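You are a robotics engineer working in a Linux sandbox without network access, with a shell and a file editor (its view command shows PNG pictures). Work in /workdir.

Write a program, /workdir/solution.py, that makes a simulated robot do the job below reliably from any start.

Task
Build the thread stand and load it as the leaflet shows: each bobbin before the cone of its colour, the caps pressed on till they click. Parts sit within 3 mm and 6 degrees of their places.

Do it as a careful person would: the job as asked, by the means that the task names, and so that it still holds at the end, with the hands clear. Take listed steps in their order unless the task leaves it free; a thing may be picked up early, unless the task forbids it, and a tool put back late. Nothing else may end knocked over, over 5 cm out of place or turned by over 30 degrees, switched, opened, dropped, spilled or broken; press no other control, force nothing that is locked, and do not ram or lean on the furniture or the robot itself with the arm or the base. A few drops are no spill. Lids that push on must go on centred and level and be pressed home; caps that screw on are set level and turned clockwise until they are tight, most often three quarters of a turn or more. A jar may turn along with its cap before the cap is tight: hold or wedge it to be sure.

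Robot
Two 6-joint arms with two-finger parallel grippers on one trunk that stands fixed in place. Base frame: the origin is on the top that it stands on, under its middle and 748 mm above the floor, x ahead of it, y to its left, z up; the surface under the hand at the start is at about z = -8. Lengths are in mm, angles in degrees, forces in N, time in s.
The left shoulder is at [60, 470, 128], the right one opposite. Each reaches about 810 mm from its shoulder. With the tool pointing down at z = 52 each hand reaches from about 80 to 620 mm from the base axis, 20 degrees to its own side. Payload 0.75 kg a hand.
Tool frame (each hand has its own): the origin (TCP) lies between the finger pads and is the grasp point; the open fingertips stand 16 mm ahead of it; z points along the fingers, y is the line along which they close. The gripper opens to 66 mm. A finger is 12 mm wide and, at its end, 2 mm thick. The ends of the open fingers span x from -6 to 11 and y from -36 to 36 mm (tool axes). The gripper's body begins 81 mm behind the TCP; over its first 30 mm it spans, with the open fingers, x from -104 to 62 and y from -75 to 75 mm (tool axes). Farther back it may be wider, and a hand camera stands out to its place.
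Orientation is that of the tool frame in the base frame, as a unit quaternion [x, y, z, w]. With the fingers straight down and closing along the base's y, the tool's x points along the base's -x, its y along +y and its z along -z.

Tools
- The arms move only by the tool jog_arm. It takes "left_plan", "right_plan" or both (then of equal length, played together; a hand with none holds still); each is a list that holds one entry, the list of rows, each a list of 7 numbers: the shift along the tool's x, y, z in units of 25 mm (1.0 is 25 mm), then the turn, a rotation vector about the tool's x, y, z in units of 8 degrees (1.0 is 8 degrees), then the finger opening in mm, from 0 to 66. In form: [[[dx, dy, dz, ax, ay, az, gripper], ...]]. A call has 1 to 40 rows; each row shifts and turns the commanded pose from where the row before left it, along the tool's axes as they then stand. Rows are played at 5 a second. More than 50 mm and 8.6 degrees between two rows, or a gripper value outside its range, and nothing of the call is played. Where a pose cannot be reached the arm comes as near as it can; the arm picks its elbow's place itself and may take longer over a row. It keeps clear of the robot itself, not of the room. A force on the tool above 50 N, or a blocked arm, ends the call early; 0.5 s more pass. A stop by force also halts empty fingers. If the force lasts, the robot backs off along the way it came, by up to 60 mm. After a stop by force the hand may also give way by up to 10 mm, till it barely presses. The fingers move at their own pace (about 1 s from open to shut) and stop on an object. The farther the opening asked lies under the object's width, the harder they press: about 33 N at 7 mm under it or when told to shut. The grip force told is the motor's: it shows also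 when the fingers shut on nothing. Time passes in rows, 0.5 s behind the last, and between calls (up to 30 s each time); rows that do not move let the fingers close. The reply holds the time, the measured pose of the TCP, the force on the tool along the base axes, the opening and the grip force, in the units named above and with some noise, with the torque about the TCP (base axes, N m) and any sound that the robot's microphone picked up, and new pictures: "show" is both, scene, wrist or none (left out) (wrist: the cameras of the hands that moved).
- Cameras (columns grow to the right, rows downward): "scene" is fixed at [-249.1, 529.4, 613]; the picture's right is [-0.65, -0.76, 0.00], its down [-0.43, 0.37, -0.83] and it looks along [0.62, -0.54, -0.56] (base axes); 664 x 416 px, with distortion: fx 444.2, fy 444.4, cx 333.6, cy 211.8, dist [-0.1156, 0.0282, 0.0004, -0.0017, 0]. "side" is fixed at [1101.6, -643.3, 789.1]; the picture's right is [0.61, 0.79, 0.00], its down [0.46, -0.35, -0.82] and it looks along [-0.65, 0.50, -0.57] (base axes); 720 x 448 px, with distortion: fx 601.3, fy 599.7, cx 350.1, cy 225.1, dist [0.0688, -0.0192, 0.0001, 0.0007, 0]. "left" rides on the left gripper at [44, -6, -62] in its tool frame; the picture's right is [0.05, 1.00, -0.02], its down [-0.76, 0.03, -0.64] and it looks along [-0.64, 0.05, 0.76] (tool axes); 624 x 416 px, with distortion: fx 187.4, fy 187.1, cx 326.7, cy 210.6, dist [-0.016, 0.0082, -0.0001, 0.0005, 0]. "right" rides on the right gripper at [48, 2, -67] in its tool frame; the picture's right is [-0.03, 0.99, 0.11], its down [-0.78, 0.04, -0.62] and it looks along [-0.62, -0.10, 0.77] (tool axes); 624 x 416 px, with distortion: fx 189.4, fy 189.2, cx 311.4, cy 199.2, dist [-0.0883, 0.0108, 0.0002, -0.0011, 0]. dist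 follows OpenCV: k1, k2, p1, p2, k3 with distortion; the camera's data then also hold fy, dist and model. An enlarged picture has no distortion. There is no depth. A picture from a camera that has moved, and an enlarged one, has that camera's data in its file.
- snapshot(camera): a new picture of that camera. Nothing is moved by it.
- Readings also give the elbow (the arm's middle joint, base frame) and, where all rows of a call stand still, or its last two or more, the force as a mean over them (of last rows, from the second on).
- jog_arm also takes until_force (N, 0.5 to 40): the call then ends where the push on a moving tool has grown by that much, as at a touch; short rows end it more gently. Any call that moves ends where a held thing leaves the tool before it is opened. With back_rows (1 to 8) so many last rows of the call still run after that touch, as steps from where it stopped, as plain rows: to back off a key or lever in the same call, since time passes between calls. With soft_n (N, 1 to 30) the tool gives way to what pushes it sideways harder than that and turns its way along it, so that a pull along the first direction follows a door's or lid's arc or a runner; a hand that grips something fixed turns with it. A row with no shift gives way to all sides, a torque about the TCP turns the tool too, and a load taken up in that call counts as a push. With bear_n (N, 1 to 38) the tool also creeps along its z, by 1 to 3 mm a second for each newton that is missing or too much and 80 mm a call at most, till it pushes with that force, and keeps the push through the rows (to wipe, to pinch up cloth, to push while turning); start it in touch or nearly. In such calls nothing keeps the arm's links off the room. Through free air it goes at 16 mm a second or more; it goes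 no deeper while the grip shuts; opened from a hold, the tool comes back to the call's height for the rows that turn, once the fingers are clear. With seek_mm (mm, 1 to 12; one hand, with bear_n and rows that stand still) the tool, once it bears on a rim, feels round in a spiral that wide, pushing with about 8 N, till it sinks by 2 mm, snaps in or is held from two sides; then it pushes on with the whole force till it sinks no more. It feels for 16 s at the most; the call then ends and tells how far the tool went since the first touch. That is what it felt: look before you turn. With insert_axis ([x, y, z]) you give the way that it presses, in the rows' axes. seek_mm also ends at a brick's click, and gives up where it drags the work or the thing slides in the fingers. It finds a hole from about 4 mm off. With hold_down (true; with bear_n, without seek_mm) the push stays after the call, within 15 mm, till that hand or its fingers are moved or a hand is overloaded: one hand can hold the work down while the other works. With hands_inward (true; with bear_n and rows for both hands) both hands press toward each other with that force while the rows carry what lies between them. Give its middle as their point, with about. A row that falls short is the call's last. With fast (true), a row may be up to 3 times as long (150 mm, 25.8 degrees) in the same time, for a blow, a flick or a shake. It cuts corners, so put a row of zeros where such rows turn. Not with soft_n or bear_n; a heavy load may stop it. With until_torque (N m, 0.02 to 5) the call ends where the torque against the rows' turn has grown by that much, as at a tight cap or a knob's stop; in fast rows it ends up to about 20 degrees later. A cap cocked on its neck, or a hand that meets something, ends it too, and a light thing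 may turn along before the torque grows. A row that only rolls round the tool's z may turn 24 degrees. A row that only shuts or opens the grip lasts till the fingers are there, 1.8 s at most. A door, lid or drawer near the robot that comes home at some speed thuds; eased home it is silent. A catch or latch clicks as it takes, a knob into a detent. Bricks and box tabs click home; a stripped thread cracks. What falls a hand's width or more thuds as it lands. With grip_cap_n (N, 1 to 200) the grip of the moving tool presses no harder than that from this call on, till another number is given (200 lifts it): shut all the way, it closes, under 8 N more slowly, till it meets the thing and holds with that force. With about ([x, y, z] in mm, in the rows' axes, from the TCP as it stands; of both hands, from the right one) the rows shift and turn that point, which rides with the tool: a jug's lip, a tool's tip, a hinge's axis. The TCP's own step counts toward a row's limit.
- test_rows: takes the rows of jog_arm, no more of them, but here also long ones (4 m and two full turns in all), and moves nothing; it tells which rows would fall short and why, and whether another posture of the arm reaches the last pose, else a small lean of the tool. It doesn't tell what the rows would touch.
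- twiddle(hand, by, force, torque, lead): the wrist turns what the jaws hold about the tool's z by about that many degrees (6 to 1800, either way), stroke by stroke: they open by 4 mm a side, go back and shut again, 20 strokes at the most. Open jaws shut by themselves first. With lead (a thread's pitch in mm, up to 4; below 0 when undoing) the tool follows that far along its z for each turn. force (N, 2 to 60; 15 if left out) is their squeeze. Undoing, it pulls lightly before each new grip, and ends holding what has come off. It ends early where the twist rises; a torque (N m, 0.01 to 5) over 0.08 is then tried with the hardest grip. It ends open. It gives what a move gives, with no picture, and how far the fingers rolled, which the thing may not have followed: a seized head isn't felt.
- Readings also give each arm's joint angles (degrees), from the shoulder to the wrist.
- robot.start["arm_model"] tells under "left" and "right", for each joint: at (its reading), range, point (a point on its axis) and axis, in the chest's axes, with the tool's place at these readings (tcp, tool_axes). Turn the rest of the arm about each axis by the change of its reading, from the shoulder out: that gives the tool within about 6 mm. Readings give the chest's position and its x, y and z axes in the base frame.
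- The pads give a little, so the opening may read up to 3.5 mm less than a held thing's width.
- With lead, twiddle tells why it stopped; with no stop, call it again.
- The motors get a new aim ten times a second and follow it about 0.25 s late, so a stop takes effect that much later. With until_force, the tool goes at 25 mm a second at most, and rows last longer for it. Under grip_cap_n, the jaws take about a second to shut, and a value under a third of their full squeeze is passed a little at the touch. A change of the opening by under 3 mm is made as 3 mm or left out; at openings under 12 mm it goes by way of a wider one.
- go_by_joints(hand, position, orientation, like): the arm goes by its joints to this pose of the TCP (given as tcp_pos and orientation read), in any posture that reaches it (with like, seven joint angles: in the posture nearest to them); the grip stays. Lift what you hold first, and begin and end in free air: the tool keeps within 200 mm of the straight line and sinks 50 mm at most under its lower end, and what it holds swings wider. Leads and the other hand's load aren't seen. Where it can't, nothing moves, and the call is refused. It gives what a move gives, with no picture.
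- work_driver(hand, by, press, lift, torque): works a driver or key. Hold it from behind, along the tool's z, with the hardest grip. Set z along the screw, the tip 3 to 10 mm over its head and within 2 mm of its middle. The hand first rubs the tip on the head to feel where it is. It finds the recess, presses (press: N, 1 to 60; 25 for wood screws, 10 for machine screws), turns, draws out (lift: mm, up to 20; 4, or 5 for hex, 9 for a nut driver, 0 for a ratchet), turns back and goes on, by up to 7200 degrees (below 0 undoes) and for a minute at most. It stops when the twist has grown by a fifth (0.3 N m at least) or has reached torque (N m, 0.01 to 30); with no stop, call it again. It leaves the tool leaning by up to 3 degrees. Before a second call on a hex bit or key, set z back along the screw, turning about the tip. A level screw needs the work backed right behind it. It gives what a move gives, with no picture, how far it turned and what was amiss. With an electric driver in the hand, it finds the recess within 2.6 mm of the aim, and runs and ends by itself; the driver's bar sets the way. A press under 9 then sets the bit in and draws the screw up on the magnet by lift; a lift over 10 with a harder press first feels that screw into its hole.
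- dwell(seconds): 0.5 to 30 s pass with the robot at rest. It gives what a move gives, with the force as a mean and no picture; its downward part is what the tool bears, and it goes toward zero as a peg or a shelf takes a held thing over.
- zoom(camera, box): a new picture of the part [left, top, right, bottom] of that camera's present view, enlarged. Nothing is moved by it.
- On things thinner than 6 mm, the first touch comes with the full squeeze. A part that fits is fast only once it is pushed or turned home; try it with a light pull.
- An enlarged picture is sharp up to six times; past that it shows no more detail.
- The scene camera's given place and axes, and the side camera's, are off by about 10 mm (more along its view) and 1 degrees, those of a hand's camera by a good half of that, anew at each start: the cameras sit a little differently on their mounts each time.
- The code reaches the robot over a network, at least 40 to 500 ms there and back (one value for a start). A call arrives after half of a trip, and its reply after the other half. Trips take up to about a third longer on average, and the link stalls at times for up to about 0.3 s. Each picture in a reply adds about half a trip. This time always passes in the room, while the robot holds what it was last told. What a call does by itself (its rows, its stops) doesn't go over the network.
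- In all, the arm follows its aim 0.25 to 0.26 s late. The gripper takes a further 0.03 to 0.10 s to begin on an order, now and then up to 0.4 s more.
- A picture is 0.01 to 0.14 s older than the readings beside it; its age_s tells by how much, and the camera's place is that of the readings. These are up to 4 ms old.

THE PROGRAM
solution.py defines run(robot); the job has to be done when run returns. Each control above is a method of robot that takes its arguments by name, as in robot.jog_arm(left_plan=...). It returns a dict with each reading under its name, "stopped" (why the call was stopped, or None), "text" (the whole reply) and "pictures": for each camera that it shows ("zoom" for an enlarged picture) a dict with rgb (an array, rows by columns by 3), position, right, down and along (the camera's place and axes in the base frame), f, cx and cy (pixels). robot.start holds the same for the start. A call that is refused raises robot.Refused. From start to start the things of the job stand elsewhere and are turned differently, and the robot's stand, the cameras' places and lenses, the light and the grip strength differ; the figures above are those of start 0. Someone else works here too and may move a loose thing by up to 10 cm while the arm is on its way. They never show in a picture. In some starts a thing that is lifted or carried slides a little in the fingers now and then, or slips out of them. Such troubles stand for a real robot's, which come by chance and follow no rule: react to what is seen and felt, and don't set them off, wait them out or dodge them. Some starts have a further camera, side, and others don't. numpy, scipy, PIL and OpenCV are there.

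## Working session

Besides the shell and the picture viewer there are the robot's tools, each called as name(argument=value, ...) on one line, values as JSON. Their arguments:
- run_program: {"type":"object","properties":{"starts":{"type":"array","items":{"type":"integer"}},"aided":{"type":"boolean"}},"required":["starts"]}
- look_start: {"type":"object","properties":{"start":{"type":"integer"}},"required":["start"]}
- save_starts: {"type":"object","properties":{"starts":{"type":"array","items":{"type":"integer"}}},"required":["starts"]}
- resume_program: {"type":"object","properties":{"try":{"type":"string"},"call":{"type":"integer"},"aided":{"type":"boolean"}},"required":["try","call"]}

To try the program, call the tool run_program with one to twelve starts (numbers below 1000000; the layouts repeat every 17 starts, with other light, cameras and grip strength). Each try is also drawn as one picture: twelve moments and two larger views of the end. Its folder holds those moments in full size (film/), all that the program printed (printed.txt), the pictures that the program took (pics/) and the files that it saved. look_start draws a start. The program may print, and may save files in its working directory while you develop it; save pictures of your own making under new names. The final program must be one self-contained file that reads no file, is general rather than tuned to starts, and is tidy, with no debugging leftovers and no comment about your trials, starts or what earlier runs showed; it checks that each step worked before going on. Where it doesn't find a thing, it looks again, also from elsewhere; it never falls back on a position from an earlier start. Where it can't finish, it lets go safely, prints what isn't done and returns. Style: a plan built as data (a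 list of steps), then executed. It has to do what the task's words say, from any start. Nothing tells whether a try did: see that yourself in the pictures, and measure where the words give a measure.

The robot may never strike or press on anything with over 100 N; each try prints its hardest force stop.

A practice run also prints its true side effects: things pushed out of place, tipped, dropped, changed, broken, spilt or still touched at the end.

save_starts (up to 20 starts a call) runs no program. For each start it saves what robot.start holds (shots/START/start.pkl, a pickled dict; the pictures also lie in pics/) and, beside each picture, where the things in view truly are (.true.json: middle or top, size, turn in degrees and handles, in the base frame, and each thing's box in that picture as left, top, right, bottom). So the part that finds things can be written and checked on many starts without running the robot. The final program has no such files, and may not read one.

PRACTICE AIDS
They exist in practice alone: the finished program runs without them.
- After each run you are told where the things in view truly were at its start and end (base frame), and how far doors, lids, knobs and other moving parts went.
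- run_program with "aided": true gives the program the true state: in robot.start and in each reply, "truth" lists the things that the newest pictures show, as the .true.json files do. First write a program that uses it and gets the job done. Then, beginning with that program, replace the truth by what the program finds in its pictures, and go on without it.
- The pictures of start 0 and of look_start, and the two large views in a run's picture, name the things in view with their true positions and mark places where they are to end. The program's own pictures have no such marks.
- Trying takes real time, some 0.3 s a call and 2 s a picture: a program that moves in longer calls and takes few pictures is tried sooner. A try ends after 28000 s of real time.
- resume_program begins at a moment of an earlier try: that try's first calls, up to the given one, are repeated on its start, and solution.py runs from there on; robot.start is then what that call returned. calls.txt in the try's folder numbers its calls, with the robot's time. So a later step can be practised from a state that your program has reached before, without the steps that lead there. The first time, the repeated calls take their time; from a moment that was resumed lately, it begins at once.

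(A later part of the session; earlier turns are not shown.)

```bash
cd /workdir && ls src dev && wc -l src/*.py && cat dev/build.sh && cat dev/ed.py
```

```text
dev:
ba0.pkl
ba0.py
ba1.py
ba2.py
bd.py
bd2.py
body.py
build.sh
cal.py
col.pkl
common.py
d1.py
d2.py
d3.py
dims.py
dims2.py
e1.py
e2.py
e3.py
ed.py
exp0.py
fing0.py
fing1.py
fr.py
hue.py
log.py
lp.py
m1.py
m2.py
m3.py
m4.py
margins.py
mc.py
mont.py
mq.py
ms.py
mv.py
nz.py
pk.py
pk2.py
rp.py
s.py
sol.py
survey.py
t1.py
t10.py
t2.py
t3.py
t4.py
t5.py
t6.py
t7.py
t8.py
t9.py
tg.py
v.py
v2.py
x1.py

src:
00_head.py
10_geometry.py
20_vision.py
30_arm.py
40_scene.py
50_planner.py
55_lookout.py
60_job.py
    19 src/00_head.py
   316 src/10_geometry.py
   249 src/20_vision.py
   363 src/30_arm.py
   193 src/40_scene.py
   259 src/50_planner.py
   218 src/55_lookout.py
   478 src/60_job.py
  2095 total
#!/bin/bash
# build.sh [lib|dev files...] -> solution.py ; always also dev/sol.py (library only). note(...) lines are dev only.
cd /workdir
python3 - "$@" <<'PY'
import glob,sys,re
t='\n\n\n'.join(open(f).read().strip('\n') for f in sorted(glob.glob('src/*.py')))+'\n'
open('dev/sol.py','w').write(t+'def note(*a): pass\n')
if not sys.argv[1:]: open('solution.py','w').write(re.sub(r'(?m)^ *note\(.*\n','',t))
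elif sys.argv[1:]!=['lib']: open('solution.py','w').write(t+''.join('\n\n'+open('dev/'+f).read() for f in sys.argv[1:]))
PY
def sub(f,*pairs):
    f='/workdir/src/'+f if not f.startswith('/') else f
    import glob; f=glob.glob(f+'*')[0]; t=open(f).read()
    for a,b in zip(pairs[::2],pairs[1::2]):
        if isinstance(a,tuple):
            i=t.index(a[0]); j=t.index(a[1],i+1) if a[1] else len(t); t=t[:i]+b+t[j:]
        else:
            assert t.count(a)==1,(t.count(a),a); t=t.replace(a,b)
    open(f,'w').write(t)
```

```bash
cd /workdir && cat src/00_head.py src/10_geometry.py src/20_vision.py
```

```text
"""Builds the thread stand and loads it as its leaflet shows.

The hand cameras are first calibrated on the stand and on the fingers. Each part is then found,
gripped, measured in the fingers, lined up with its seat by sight, seated and checked.
Lengths are in mm and angles in degrees; poses are 4 x 4 matrices.
"""
import contextlib
import itertools
import re
from collections import namedtuple
from functools import cache, cached_property
from operator import itemgetter

import cv2
import numpy as np
from numpy.linalg import inv, norm
from scipy.ndimage import gaussian_filter1d, maximum_filter
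from scipy.spatial import ConvexHull
from scipy.spatial.transform import Rotation
# ------------------------------------------------------------------------------------- poses

UP = np.array([0.0, 0.0, 1.0])
first = itemgetter(0)


def frame(rotation, position):
    pose = np.eye(4)
    pose[:3, :3] = rotation
    pose[:3, 3] = position
    return pose


def shift(x=0.0, y=0.0, z=0.0):
    return frame(np.eye(3), (x, y, z))


def turn(axis, degrees):
    i, j = {"x": (1, 2), "y": (2, 0), "z": (0, 1)}[axis]
    pose = np.eye(4)
    pose[i, i] = pose[j, j] = np.cos(np.radians(degrees))
    pose[j, i] = np.sin(np.radians(degrees))
    pose[i, j] = -pose[j, i]
    return pose


def nudge(step):
    """The pose for six numbers: a shift and a rotation vector."""
    return frame(cv2.Rodrigues(np.radians(step[3:6]))[0], step[:3])


def offset(pose):
    """The six numbers for a pose; the inverse of nudge."""
    return np.r_[pose[:3, 3], Rotation.from_matrix(pose[:3, :3]).as_rotvec(degrees=True)]


def carry(pose, points):
    return np.asarray(points) @ pose[:3, :3].T + pose[:3, 3]


def unit(vectors):
    return vectors / (norm(vectors, axis=-1, keepdims=True) + 1e-9)


def angle(a, b):
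    return np.degrees(np.arccos(np.clip(unit(a) @ unit(b), -1, 1)))


def bearing(vector):
    return np.degrees(np.arctan2(vector[1], vector[0]))


def lattice(xs, ys, zs):
    return np.stack(np.meshgrid(xs, ys, zs, indexing="ij"), -1).reshape(-1, 3).astype(float)


def spread(half, step):
    count = int(half / step + 1e-6)
    return step * np.arange(-count, count + 1)


# ------------------------------------------------------------------------------------ shapes

def line(start, end, count):
    """Samples of a straight edge, each a point and its tangent."""
    start, along = np.array(start, float), np.subtract(end, start)
    points = start + (np.arange(count)[:, None] + 0.5) / count * along
    return np.hstack([points, np.tile(unit(along), (count, 1))])


def ring(radius, z, count, x=0.0, y=0.0):
    """Samples of a level circle."""
    a = 2 * np.pi * (np.arange(count) + 0.5) / count
    cos, sin, zero = np.cos(a), np.sin(a), np.zeros(count)
    return np.stack([x + radius * cos, y + radius * sin, z + zero, -sin, cos, zero], 1)


def rectangle(half_x, half_y, z, step, x=0.0, y=0.0):
    corners = [(x + i * half_x, y + j * half_y, z) for i, j in ((1, -1), (1, 1), (-1, 1), (-1, -1))]
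    return np.vstack([line(a, b, max(5, int(norm(np.subtract(a, b)) / step)))
                      for a, b in zip(corners, corners[1:] + corners[:1])])


class Shape:
    """A body of convex pieces, known in a picture by its marks and, at its contour, by its rims."""

    lying, reversible = 90.0, False

    def __init__(self, pieces, marks=(), scale=1.0, rims=()):
        self.pieces = [scale * np.array(piece) for piece in pieces]
        self.scale, self.corners = scale, np.vstack(self.pieces)
        self.middle = (self.corners.min(0) + self.corners.max(0)) / 2
        self.radius = norm(self.corners - self.middle, axis=1).max()
        self.height = self.corners[:, 2].max()
        self.broad = np.ptp(self.corners[:, :2], axis=0).min() > 60       # so that things can stand on it
        self.hulls = [np.unique(ConvexHull(piece).equations.round(5), axis=0) for piece in self.pieces]
        self.marks, self.rims = (np.vstack([np.zeros((0, 6)), *edges]) * ([scale] * 3 + [1] * 3)
                                 for edges in (marks, rims))

    @cached_property
    def inside(self):
        """Points that fill the body."""
        step = min(self.radius / 6, 7)
        points = self.middle + lattice(*(spread(half, step) for half in np.ptp(self.corners, axis=0) / 2))
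        return points[self.clearance(points) < -0.5]

    @cached_property
    def points(self):
        """Points that stand for the body in checks of clearance."""
        return np.vstack([self.corners, self.inside])

    def clearance(self, points):
        """About how far each point is outside the body."""
        return np.min([(points @ hull[:, :3].T + hull[:, 3]).max(1) for hull in self.hulls], 0)

    def hides(self, points, eye, margin):
        """Which points the body, grown by margin, hides from the eye."""
        hidden = np.zeros(len(points), bool)
        for hull in self.hulls:
            near = points @ hull[:, :3].T + hull[:, 3] - margin
            slope = (eye - points) @ hull[:, :3].T + 1e-9
            crossing = -near / slope
            enters = np.where(slope < 0, crossing, 0).max(1)
            leaves = np.where(slope > 0, crossing, 1).min(1)
            hidden |= enters < leaves
        return hidden

    def contour(self, eye):
        return self.rims

    def outline(self, eye):
        """The edge samples that show from the eye, each with the side (1 or -1; 0 for a mark) that is outside."""
        contour = self.contour(eye)
        sights = unit(contour[:, :3] - eye)
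        shown = ~self.hides(contour[:, :3] + 5 * sights, eye, -0.05)
        contour, sights = contour[shown], sights[shown]
        beside = contour[:, :3] + 25 * sights + 0.8 * unit(np.cross(contour[:, 3:], sights))
        marks = self.marks[~self.hides(self.marks[:, :3], eye, -0.5)]
        return np.vstack([np.c_[contour, 1 - 2 * self.hides(beside, eye, 0)], np.c_[marks, np.zeros(len(marks))]])


class Plate(Shape):
    """A pale plate. Where its side shows as a thin strip, the top's edge cannot be told and is left out."""

    def outline(self, eye):
        samples = super().outline(eye)
        strip = PLATE * abs(unit(np.cross(samples[:, 3:6], samples[:, :3] - eye))[:, 2])
        covered = self.hides(samples[:, :3] - 0.9 * PLATE * self.scale * UP, eye, -0.05)
        return samples[covered | (strip < 1) | (strip > 7)]


class Lathe(Shape):
    """A turned body: convex sections, each a list of (radius, z), and circles marked on it."""

    def __init__(self, sections, marks=(), scale=1.0):
        pieces = [np.vstack([ring(r, z, 16)[:, :3] for r, z in section]) for section in sections]
        super().__init__(pieces, [ring(r, z, int(10 + 1.5 * r)) for r, z in marks], scale)
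        self.sections = [scale * np.array(section, float) for section in sections]
        self.rims = np.vstack([ring(r, z, int(14 + 2 * r)) for r, z in np.vstack(self.sections)])

    def contour(self, eye):
        samples = [self.rims]
        reach, facing = np.hypot(eye[0], eye[1]) + 1e-6, np.arctan2(eye[1], eye[0])
        for section in self.sections:
            for (r0, z0), (r1, z1) in zip(section, section[1:]):
                cosine = (r0 + (r1 - r0) * (eye[2] - z0) / (z1 - z0)) / reach
                if z1 - z0 < 2 or abs(cosine) >= 1:
                    continue
                count = 1 + int(0.45 * (z1 - z0) * reach / norm(eye - z0 * UP))
                for a in (facing - np.arccos(cosine), facing + np.arccos(cosine)):
                    out = np.array([np.cos(a), np.sin(a), 0])
                    samples.append(line(r0 * out + z0 * UP, r1 * out + z1 * UP, count))
        return np.vstack(samples)

    @cached_property
    def reversible(self):
        radii = np.vstack(self.sections)[:, 0]
        return bool((radii == radii[::-1]).all())

    @cached_property
    def lying(self):
        """How far the axis leans when the body lies on its side."""
        profile = np.vstack(self.sections)
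        hull = profile[ConvexHull(profile).vertices]
        outward, upward = max(np.roll(hull, -1, axis=0) - hull, key=lambda side: side[1])
        return 90 - np.degrees(np.arctan2(outward, upward))

    @cached_property
    def underside(self):
        """Points along the side on which the body lies."""
        radii, heights = np.vstack(self.sections).T
        more = np.arange(3, self.height, 6)
        radii, heights = np.r_[radii, np.interp(more, heights, radii)], np.r_[heights, more]
        return np.c_[radii, 0 * radii, np.clip(heights, 3, self.height - 3)]


class Body(namedtuple("Body", "shape pose")):
    """A shape at a pose."""

    @property
    def middle(self):
        return carry(self.pose, self.shape.middle)

    @property
    def corners(self):
        return carry(self.pose, self.shape.corners)

    @cached_property
    def bounds(self):
        return self.corners.min(0), self.corners.max(0)

    def clearance(self, points):
        return self.shape.clearance((points - self.pose[:3, 3]) @ self.pose[:3, :3])


def resting(shape, place, lean, yaw):
    """The pose of a shape that rests with its middle over a place."""
    pose = turn("z", yaw) @ turn("y", lean) @ shift(*-shape.middle)
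    return shift(*place - carry(pose, shape.corners)[:, 2].min() * UP) @ pose


PITCH = np.array([105.0, 35.0, -35.0, -105.0])      # the stand's four stations, left to right
HOLE_X, PEG_X, SOCKET_X = 6.0, -46.0, 52.0
PLATE, SOCKET = 22.0, 66.0


def kit(scale):
    """The kit's shapes. The stand's origin is the middle of its top, a part's that of its foot."""
    stand_pieces = [lattice((-66, 66), (-145, 145), (-PLATE, 0)),
                    lattice((SOCKET_X - 9.8, SOCKET_X + 9.8), (-9.8, 9.8), (0, SOCKET))]
    stand_edges = [rectangle(66, 145, 0, 6), ring(7.0, SOCKET, 16, SOCKET_X),
                   *(ring(5.4, 0, 14, HOLE_X, y) for y in PITCH)]
    bar_edges = [rectangle(9, 120, 14, 8), ring(4.4, 14, 20),
                 *(ring(2.5, 14, 8, 0, y) for y in PITCH)]
    mast = [[(5.8, 0), (7, 1.2), (7, 20)], [(9, 20), (9, 23.3), (8.3, 24)], [(7, 24), (7, 84)],
            [(9, 84), (9, 88)], [(4, 88), (4, 100.8), (2.8, 102)]]
    return {
        "stand": Plate(stand_pieces, stand_edges, scale),
        "bar": Shape([lattice((-9, 9), (-120, 120), (0, 14))], bar_edges, scale,
                     [rectangle(9, 120, 0, 8)]),
        "socket": Shape(stand_pieces[1:], [ring(7.3, SOCKET, 30, SOCKET_X)], scale,
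                        [rectangle(9.8, 9.8, SOCKET, 2.5, SOCKET_X),
                         *(line(foot, foot + SOCKET * UP, 14) for foot in stand_pieces[1][::2])]),
        "peg": Lathe([[(2.75, 0), (2.75, 12.8), (1.55, 14)]], [(2.75, 12.8)], scale),
        "bobbin": Lathe([[(10, 0), (10.25, 0.25), (10.25, 0.8)], [(9.05, 0.8), (9.05, 10.9)],
                         [(10.25, 10.9), (10.25, 11.45), (10, 11.7)]], [(3.3, 0.45), (3.3, 11.25)], scale),
        "pin": Lathe([[(3.8, 0), (5, 1.2), (5, 14)], [(16, 14.2), (16, 17.4), (15.4, 18)],
                      [(6, 18), (6, 96.2), (4.2, 98)]], [], scale),
        "cone": Lathe([[(21, 0), (21, 3)], [(19.8, 3), (16.8, 60)],
                       [(11.2, 60), (11.2, 65.3), (10.5, 66)]],
                      [(7.2, 0), (19.8, 3), (11.25, 60.05), (7.2, 66)], scale),
        "cap": Lathe([[(12.5, 0), (13, 0.5), (13, 17), (11, 19)]], [(6.4, 0), (11, 19)], scale),
        "mast": Lathe(mast, [], scale),
        "spigot": Lathe(mast, [(4, 100.8), (2.8, 102)], scale),     # the mast, seen from close above
    }


TABLE_Z, BLOCK_Z = -28.0, -6.0
DRAWING = turn("y", 29.7) @ shift(0, -97, 45.5) @ turn("y", -90) @ np.diag([0.52, 0.52, 0.52, 1])


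def furnishings(scale):
    """The shapes around the stand, in the tray's frame, which is the stand's when that is centred."""
    rims = [lattice(xs, ys, (TABLE_Z, -16.5)) for xs, ys in (
        ((-171, -165), (-380, 380)), ((123, 129), (-380, 380)),
        ((-171, 129), (-380, -374)), ((-171, 129), (374, 380)))]
    block = lattice((-12, 104), (190, 366), (-PLATE, BLOCK_Z))
    return {
        "table": Shape([lattice((-500, 450), (-700, 700), (-60, TABLE_Z))], [], scale),
        "tray": Shape([lattice((-171, 129), (-380, 380), (TABLE_Z, -PLATE))], [], scale),
        "rim": Shape(rims, [], scale),
        "block": Shape([block], [], scale),
        "landmarks": Shape([*rims, block], [rectangle(58, 88, BLOCK_Z, 8, 46, 278)], scale,
                           [rectangle(150 - k, 380 - k, -16.5, 9, -21) for k in (0, 6)]),
    }


def trunk(shoulders):
    """The room that the robot keeps clear round the plinths of its arms and round its post."""
    plinth = Lathe([[(119, -20), (119, 84)], [(76, 84), (76, 134)], [(10, 134), (10, 340)]])
    post = Lathe([[(58, -20), (58, 51)], [(38, 51), (38, 107)], [(20, 107), (20, 500)]])
    return [Body(post, shift()), *(Body(plinth, shift(x, y)) for x, y, _ in shoulders)]


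def leaflet(scale):
    """The leaflet, marked with its view from above. Its origin is the middle of its front edge."""
    drawn = np.vstack([rectangle(66, 145, 0, 16), rectangle(9, 120, 0, 24, SOCKET_X),
                       *(ring(21, 0, 12, HOLE_X, y) for y in PITCH),
                       *(ring(10.25, 0, 10, PEG_X, y) for y in PITCH)])
    drawn = np.hstack([carry(DRAWING, drawn[:, :3]), unit(drawn[:, 3:] @ DRAWING[:3, :3].T)])
    easel = np.vstack([lattice((0, 195), (-212, 212), [0]), lattice([154.3], (-212, 212), [270])])
    return Shape([easel + [0.3, 0, 0]], [drawn], scale)


# A finger's corners in the tool's frame; y counts outward from half the opening.
FINGER = {
    "tip_near": (8.44, 0.18, 15.84), "tip_far": (-1.44, 0.13, 16.16), "tip_out": (8.65, 1.37, 15.87),
    "knee_in": (18.0, 6.5, -36.7), "knee_out": (19.25, 23.04, -36.36),
    "root_far": (-26.4, 7.54, -50.78), "root_out": (-26.4, 26.0, -55.0),
    "window_tip": (2.39, 1.64, -2.34), "window_far": (-17.5, 7.35, -55.39),
    "window_near": (10.0, 6.37, -43.18),
}
PADS = np.array([3.5, 0.0, 8.0])       # the middle of the grip
FINGER_EDGES = [("tip_near", "tip_far", 10), ("tip_out", "knee_out", 14),
                ("tip_far", "root_far", 14), ("window_tip", "window_far", 10),
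                ("window_tip", "window_near", 10)]


def fingers(opening):
    pieces, edges = [], []
    for side in (-1, 1):
        at = {name: (x, side * (y + opening / 2), z) for name, (x, y, z) in FINGER.items()}
        pieces.append(list(at.values()))
        pieces.append(lattice((-27, 25), side * (opening / 2 + np.array([7, 27])), (-64, -40)))
        edges += [line(at[a], at[b], count) for a, b, count in FINGER_EDGES]
    return Shape(pieces, edges)
# ------------------------------------------------------------------------------------ vision

RIM = 2.0       # of edges this close together, the outermost is taken for a contour
BLOOM = 1.4     # how far blur moves an edge toward its dark side, by its contrast


class Picture:
    """A camera's picture with its lens and the pose from which it is believed to be taken."""

    def __init__(self, data):
        self.lens = np.array([[data["f"], 0, data["cx"]],
                              [0, data.get("fy", data["f"]), data["cy"]], [0, 0, 1.0]])
        self.rgb = np.array(data["rgb"], np.float32)
        if data.get("dist") is not None:
            self.rgb = cv2.undistort(self.rgb, self.lens, np.array(data["dist"], float))
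        self.size = np.array(self.rgb.shape[1::-1])
        self.pose = frame(np.transpose([data["right"], data["down"], data["along"]]),
                          data["position"])
        self.joints = None
        self.fingers = None     # as a body in the camera's frame
        self.widened = {}

    @property
    def eye(self):
        return self.pose[:3, 3]

    def project(self, points):
        local = (np.asarray(points) - self.eye) @ (self.pose[:3, :3] @ self.lens.T)
        depth = local[..., 2:]
        return np.where(depth > 5, local[..., :2] / np.maximum(depth, 5), -1e4)

    def per_mm(self, points):
        """Pixels to the millimetre at these points."""
        return self.lens[0, 0] / np.maximum((points - self.eye) @ self.pose[:3, 2], 5)

    def rays(self, pixels):
        return np.c_[pixels, np.ones(len(pixels))] @ (self.pose[:3, :3] @ inv(self.lens)).T

    def shows(self, points, blockers=()):
        """Which points lie in the picture with no finger or other blocker in front of them."""
        pixels = self.project(points)
        shown = ((pixels > 3) & (pixels < self.size - 4)).all(-1)
        if self.fingers:
            blockers = [*blockers, (self.fingers.shape, self.pose @ self.fingers.pose)]
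        return shown & ~self.blocked(points, blockers)

    def blocked(self, points, blockers):
        hidden, sights = np.zeros(len(points), bool), unit(points - self.eye)
        for shape, pose in blockers:
            towards = carry(pose, shape.middle) - self.eye
            near = towards @ towards - (sights @ towards) ** 2 < shape.radius ** 2
            if near.any():
                back = inv(pose)
                margin = -1.5 if shape.broad else 0.5       # a base does not hide what is on it
                hidden[near] |= shape.hides(carry(back, points[near]), carry(back, self.eye), margin)
        return hidden

    def colours(self, pixels):
        flat = np.float32(pixels).reshape(-1, pixels.shape[-2], 2)
        found = cv2.remap(self.rgb, flat, None, cv2.INTER_LINEAR, borderMode=cv2.BORDER_REPLICATE)
        return found.reshape(*pixels.shape[:-1], 3)

    def outline(self, body, blockers=()):
        """The points of a body's outline that show, their pixels, the normals and the outer sides."""
        samples = body.shape.outline(carry(inv(body.pose), self.eye))
        samples = samples[self.shows(carry(body.pose, samples[:, :3]), blockers)]
        points = carry(body.pose, samples[:, :3])
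        pixels = self.project(points)
        along = unit(self.project(carry(body.pose, samples[:, :3] + 0.1 * samples[:, 3:6])) - pixels)
        return points, pixels, along[:, ::-1] * [1, -1], samples[:, 6]

    def edges_across(self, pixels, normals, reach):
        """The offsets and strengths (0 to 1) of the edges met along each normal."""
        steps = spread(reach + 2, 0.5)
        rays = pixels[:, None] + steps[:, None] * normals[:, None]
        aside = 1.5 * (normals[:, ::-1] * [1, -1])[:, None]
        left, middle, right = (self.colours(rays + k * aside) for k in (-1, 0, 1))
        level, slope = (gaussian_filter1d(left + middle + right, 1.8, axis=1, order=k) for k in (0, 1))
        across = norm(slope, axis=2) / 2.6
        lengthwise = norm(gaussian_filter1d(right - left, 1.8, axis=1), axis=2)[:, 1:-1] / 5.2
        before, here, after = across[:, :-2], across[:, 1:-1], across[:, 2:]
        peak = (here > before) & (here >= after) & (here > self.grain) & (here > 1.5 * lengthwise)
        fine = 0.25 * (before - after) / np.minimum(before - 2 * here + after, -1e-6)
        fine += BLOOM * (slope.sum(2) / (level.sum(2) + 20))[:, 1:-1]
        return steps[1:-1] + peak * fine, peak * here / (here + 3 * self.grain)

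    def gradients(self):
        smooth = cv2.GaussianBlur(self.rgb, (0, 0), 0.7)
        return [cv2.Sobel(smooth, -1, dx, 1 - dx, scale=1 / 8) for dx in (1, 0)]

    @cached_property
    def grain(self):
        """The slope of brightness that noise alone reaches."""
        across, down = self.gradients()
        return 0.4 + 1.5 * np.sqrt(np.percentile((across ** 2 + down ** 2).mean(2)[::3, ::3], 30))

    @cached_property
    def strokes(self):
        """Eight maps of the thinned edges' strength (0 to 200), one for each direction of the normal."""
        across, down = self.gradients()
        double = ((across + 1j * down) ** 2).mean(2)
        slope, normal = np.sqrt(abs(double)), np.angle(double) / 2
        rows, columns = np.indices(slope.shape, np.float32)
        for sign in (-1, 1):
            beside = cv2.remap(np.sqrt(abs(double)), columns + sign * np.cos(normal),
                               rows + sign * np.sin(normal), cv2.INTER_LINEAR)
            slope = slope * (slope >= beside)
        strength = slope ** 2 / (slope ** 2 + (1.6 * self.grain) ** 2)
        return [np.uint8(0.5 + 200 * strength * np.clip(2.6 * np.cos(2 * normal - k * np.pi / 4) - 1.4, 0, 1))
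                for k in range(8)]

    def edge_maps(self, slack):
        """The strokes, widened by slack (pixels); 255 where nothing can be seen."""
        radius = max(1, int(round(slack)))
        if radius not in self.widened:
            disc = cv2.getStructuringElement(cv2.MORPH_ELLIPSE, (2 * radius + 1,) * 2)
            maps = np.array([cv2.GaussianBlur(cv2.dilate(stroke, disc), (0, 0), 0.5 * radius)
                             for stroke in self.strokes])
            maps[:, ~self.unhidden] = 255
            self.widened = dict([*self.widened.items()][-2:]) | {radius: maps}
        return self.widened[radius]

    @cached_property
    def unhidden(self):
        width, height = self.size
        rows, columns = np.linspace(0, height - 1, 70), np.linspace(0, width - 1, 104)
        shown = self.shows(self.eye + 300 * self.rays(lattice(rows, columns, [0])[:, 1::-1]))
        return cv2.resize(np.float32(shown).reshape(70, 104), (width, height)) > 0.9


def scan(pictures, body, moves, slack, blockers=()):
    """How much of a body's outline lies within slack (mm) of edges, for each of many shifts."""
    hits, seen = np.zeros(len(moves)), np.zeros(len(moves))
    for picture in pictures:
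        samples = body.shape.outline(carry(inv(body.pose), picture.eye))
        samples = samples[~picture.blocked(carry(body.pose, samples[:, :3]), blockers)]
        samples = samples[::1 + len(samples) // 75]
        if len(samples) < 8:
            continue
        points = carry(body.pose, samples[:, :3])
        along = picture.project(points + 0.1 * samples[:, 3:6] @ body.pose[:3, :3].T) \
            - picture.project(points)
        direction = np.round(np.arctan2(along[:, 1], along[:, 0]) * 8 / np.pi + 4).astype(int) % 8
        maps = picture.edge_maps(min(slack * picture.per_mm(points).min(), 12))
        to_picture = picture.pose[:3, :3] @ picture.lens.T
        u, v, depth = (np.float32((points - picture.eye) @ axis) + np.float32(moves @ axis)[:, None]
                       for axis in to_picture.T)
        column, row = (np.clip(w / np.maximum(depth, 1) + 0.5, 0, size - 1).astype(np.int32)
                       for w, size in zip((u, v), picture.size))
        found = maps[direction, row, column]
        hits += (found * (found < 255)).mean(1) / 200
        seen += (found < 255).mean(1)
    return hits / (seen + 0.5)


Match = namedtuple("Match", "pose step covariance support count")


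def fit(picture, body, pivot, covariance, reach, blockers=(), start=None):
    """Moves a body till its outline lies on the picture's edges.

    The body shifts and turns in the pivot's frame, as far as the covariance lets it. Edges are
    first sought within reach (mm). The match's support is the share of the outline that found one.
    """
    prior, relative = inv(covariance), inv(pivot) @ body.pose
    step = np.zeros(6) if start is None else offset(inv(pivot) @ start @ inv(relative))
    information, support = prior, np.zeros(1)
    for width in np.geomspace(reach, 0.5, 4):
        at = pivot @ nudge(step)
        points, pixels, normals, outside = picture.outline(Body(body.shape, at @ relative), blockers)
        if len(points) < 8:
            return Match(body.pose, np.zeros(6), covariance, 0.0, 0)
        window = np.hypot(width * picture.per_mm(points), 1.5)
        normals[outside < 0] *= -1
        rim = int(2 * RIM * picture.per_mm(points).mean())
        offsets, strengths = picture.edges_across(pixels, normals, min(1.3 * window.max() + rim / 2, 60))
        beyond = np.zeros_like(strengths)
        for k in range(1, rim):
            beyond[:, :-k] = np.maximum(beyond[:, :-k], strengths[:, k:])
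        outermost = 1 - abs(outside[:, None]) * np.clip(4 * beyond - 1.3, 0, 0.95)
        local, rows = carry(inv(at), points), np.arange(len(points))
        slopes = np.stack([((picture.project(carry(pivot @ nudge(step + tiny), local)) - pixels)
                            * normals).sum(1) * 100 for tiny in 0.01 * np.eye(6)], 1)
        slopes[np.abs(slopes).max(1) > 1e3] = 0
        change = np.zeros(6)
        for narrowing in (0.7, 0.6, 0.5, 0.4):
            sigma = narrowing * window
            misses = offsets - (slopes @ change)[:, None]
            votes = strengths * np.exp(-0.5 * (misses / sigma[:, None]) ** 2)
            best, support = (votes * outermost).argmax(1), votes.max(1)
            weighted = slopes.T * (votes * outermost)[rows, best] / sigma ** 2
            information = weighted @ slopes + prior
            change = np.linalg.solve(information, weighted @ offsets[rows, best] - prior @ step)
        step = step + change
    return Match(pivot @ nudge(step) @ relative, step, inv(information),
                 np.minimum(support / 0.35, 1).mean(), len(support))


def leeway(*sigmas):
    """The covariance for how far each of a pose's six numbers may be off."""
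    return np.diag(np.square(sigmas, dtype=float))


def seek(picture, body, reach, turning=0.0, blockers=(), leaning=0.0):
    """Fits a resting body that may be shifted (mm), turned and leant (degrees) by up to so much."""
    outline = carry(body.pose, body.shape.outline(carry(inv(body.pose), picture.eye))[:, :3])
    pivot, extent = shift(*outline.mean(0)), norm(outline - outline.mean(0), axis=1).max()
    step = np.clip(reach / 25, 1, 2.5)
    close = step == 1 and picture.per_mm(pivot[:3, 3]) > 2.8        # then its size tells its height
    leans, matches = spread(leaning, min(150 / extent, 7)), []
    for height in (-3, 0, 3) if close else [0]:
        moves, found = lattice(spread(reach, step), spread(reach, step), [height]), []
        for swing in lattice(leans, leans, spread(turning, 100 * step / extent)):
            pose = pivot @ nudge(np.r_[0, 0, 0, swing]) @ inv(pivot) @ body.pose
            scores = scan([picture], Body(body.shape, pose), moves, step, blockers)
            scores -= 0.03 * norm(moves, axis=1) / reach + 0.002 * norm(swing[:2])
            found.append((scores.max(), shift(*moves[scores.argmax()]), pose))
        _, move, pose = max(found, key=first)
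        if abs(pose[2, 2]) > 0.997 and not leaning:
            doubt = leeway(2, 2, 1.5 if close else 0.3, 0.6, 0.6, 3)
        else:
            doubt = leeway(3, 3, 3 if close else 1, 3, 3, 3)
        matches.append(fit(picture, Body(body.shape, move @ pose), move @ pivot, doubt, 1.5 + step, blockers))
    return max(matches, key=lambda match: match.support)


def plate_guesses(picture, guess):
    """Poses at which a pale plate with a row of four holes shows near the guess, best first."""
    stand = kit(1.0)["stand"]
    xs, ys = spread(230, 2.5), spread(330, 2.5)
    ground = lattice(xs, ys, [0])
    places = carry(guess, ground)
    pale = picture.colours(picture.project(places).reshape(len(xs), len(ys), 2)).min(2)
    shown = picture.shows(places).reshape(pale.shape)
    level = np.percentile(pale[shown], [35, 95]).mean()
    pale = np.float32(np.tanh((pale - level) / 25) * shown)
    us, vs = spread(100, 2.5), spread(175, 2.5)
    found = []
    for size, yaw in itertools.product(np.arange(0.82, 1.15, 0.03), spread(24, 2)):
        x, y, _ = carry(turn("z", -yaw), lattice(us, vs, [0]) / size).T
        outside = np.maximum(abs(x) - stand.corners[:, 0].max(), abs(y) - stand.corners[:, 1].max())
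        hole = np.hypot(x - HOLE_X, np.abs(y[:, None] - PITCH).min(1))
        pattern = np.select([hole < 6, hole < 10, abs(outside) < 10], [-5, 3, -np.sign(outside)])
        scores = cv2.matchTemplate(pale, np.float32(pattern).reshape(len(us), -1), cv2.TM_CCORR)
        i, j = np.unravel_index(scores.argmax(), scores.shape)
        pose = guess @ shift(xs[i] - us[0], ys[j] - vs[0]) @ turn("z", yaw)
        pose[:3, 3] = picture.eye + (pose[:3, 3] - picture.eye) / size
        found.append((scores[i, j] / size, pose))
    return [pose for _, pose in sorted(found, key=first, reverse=True)[:6]]
```

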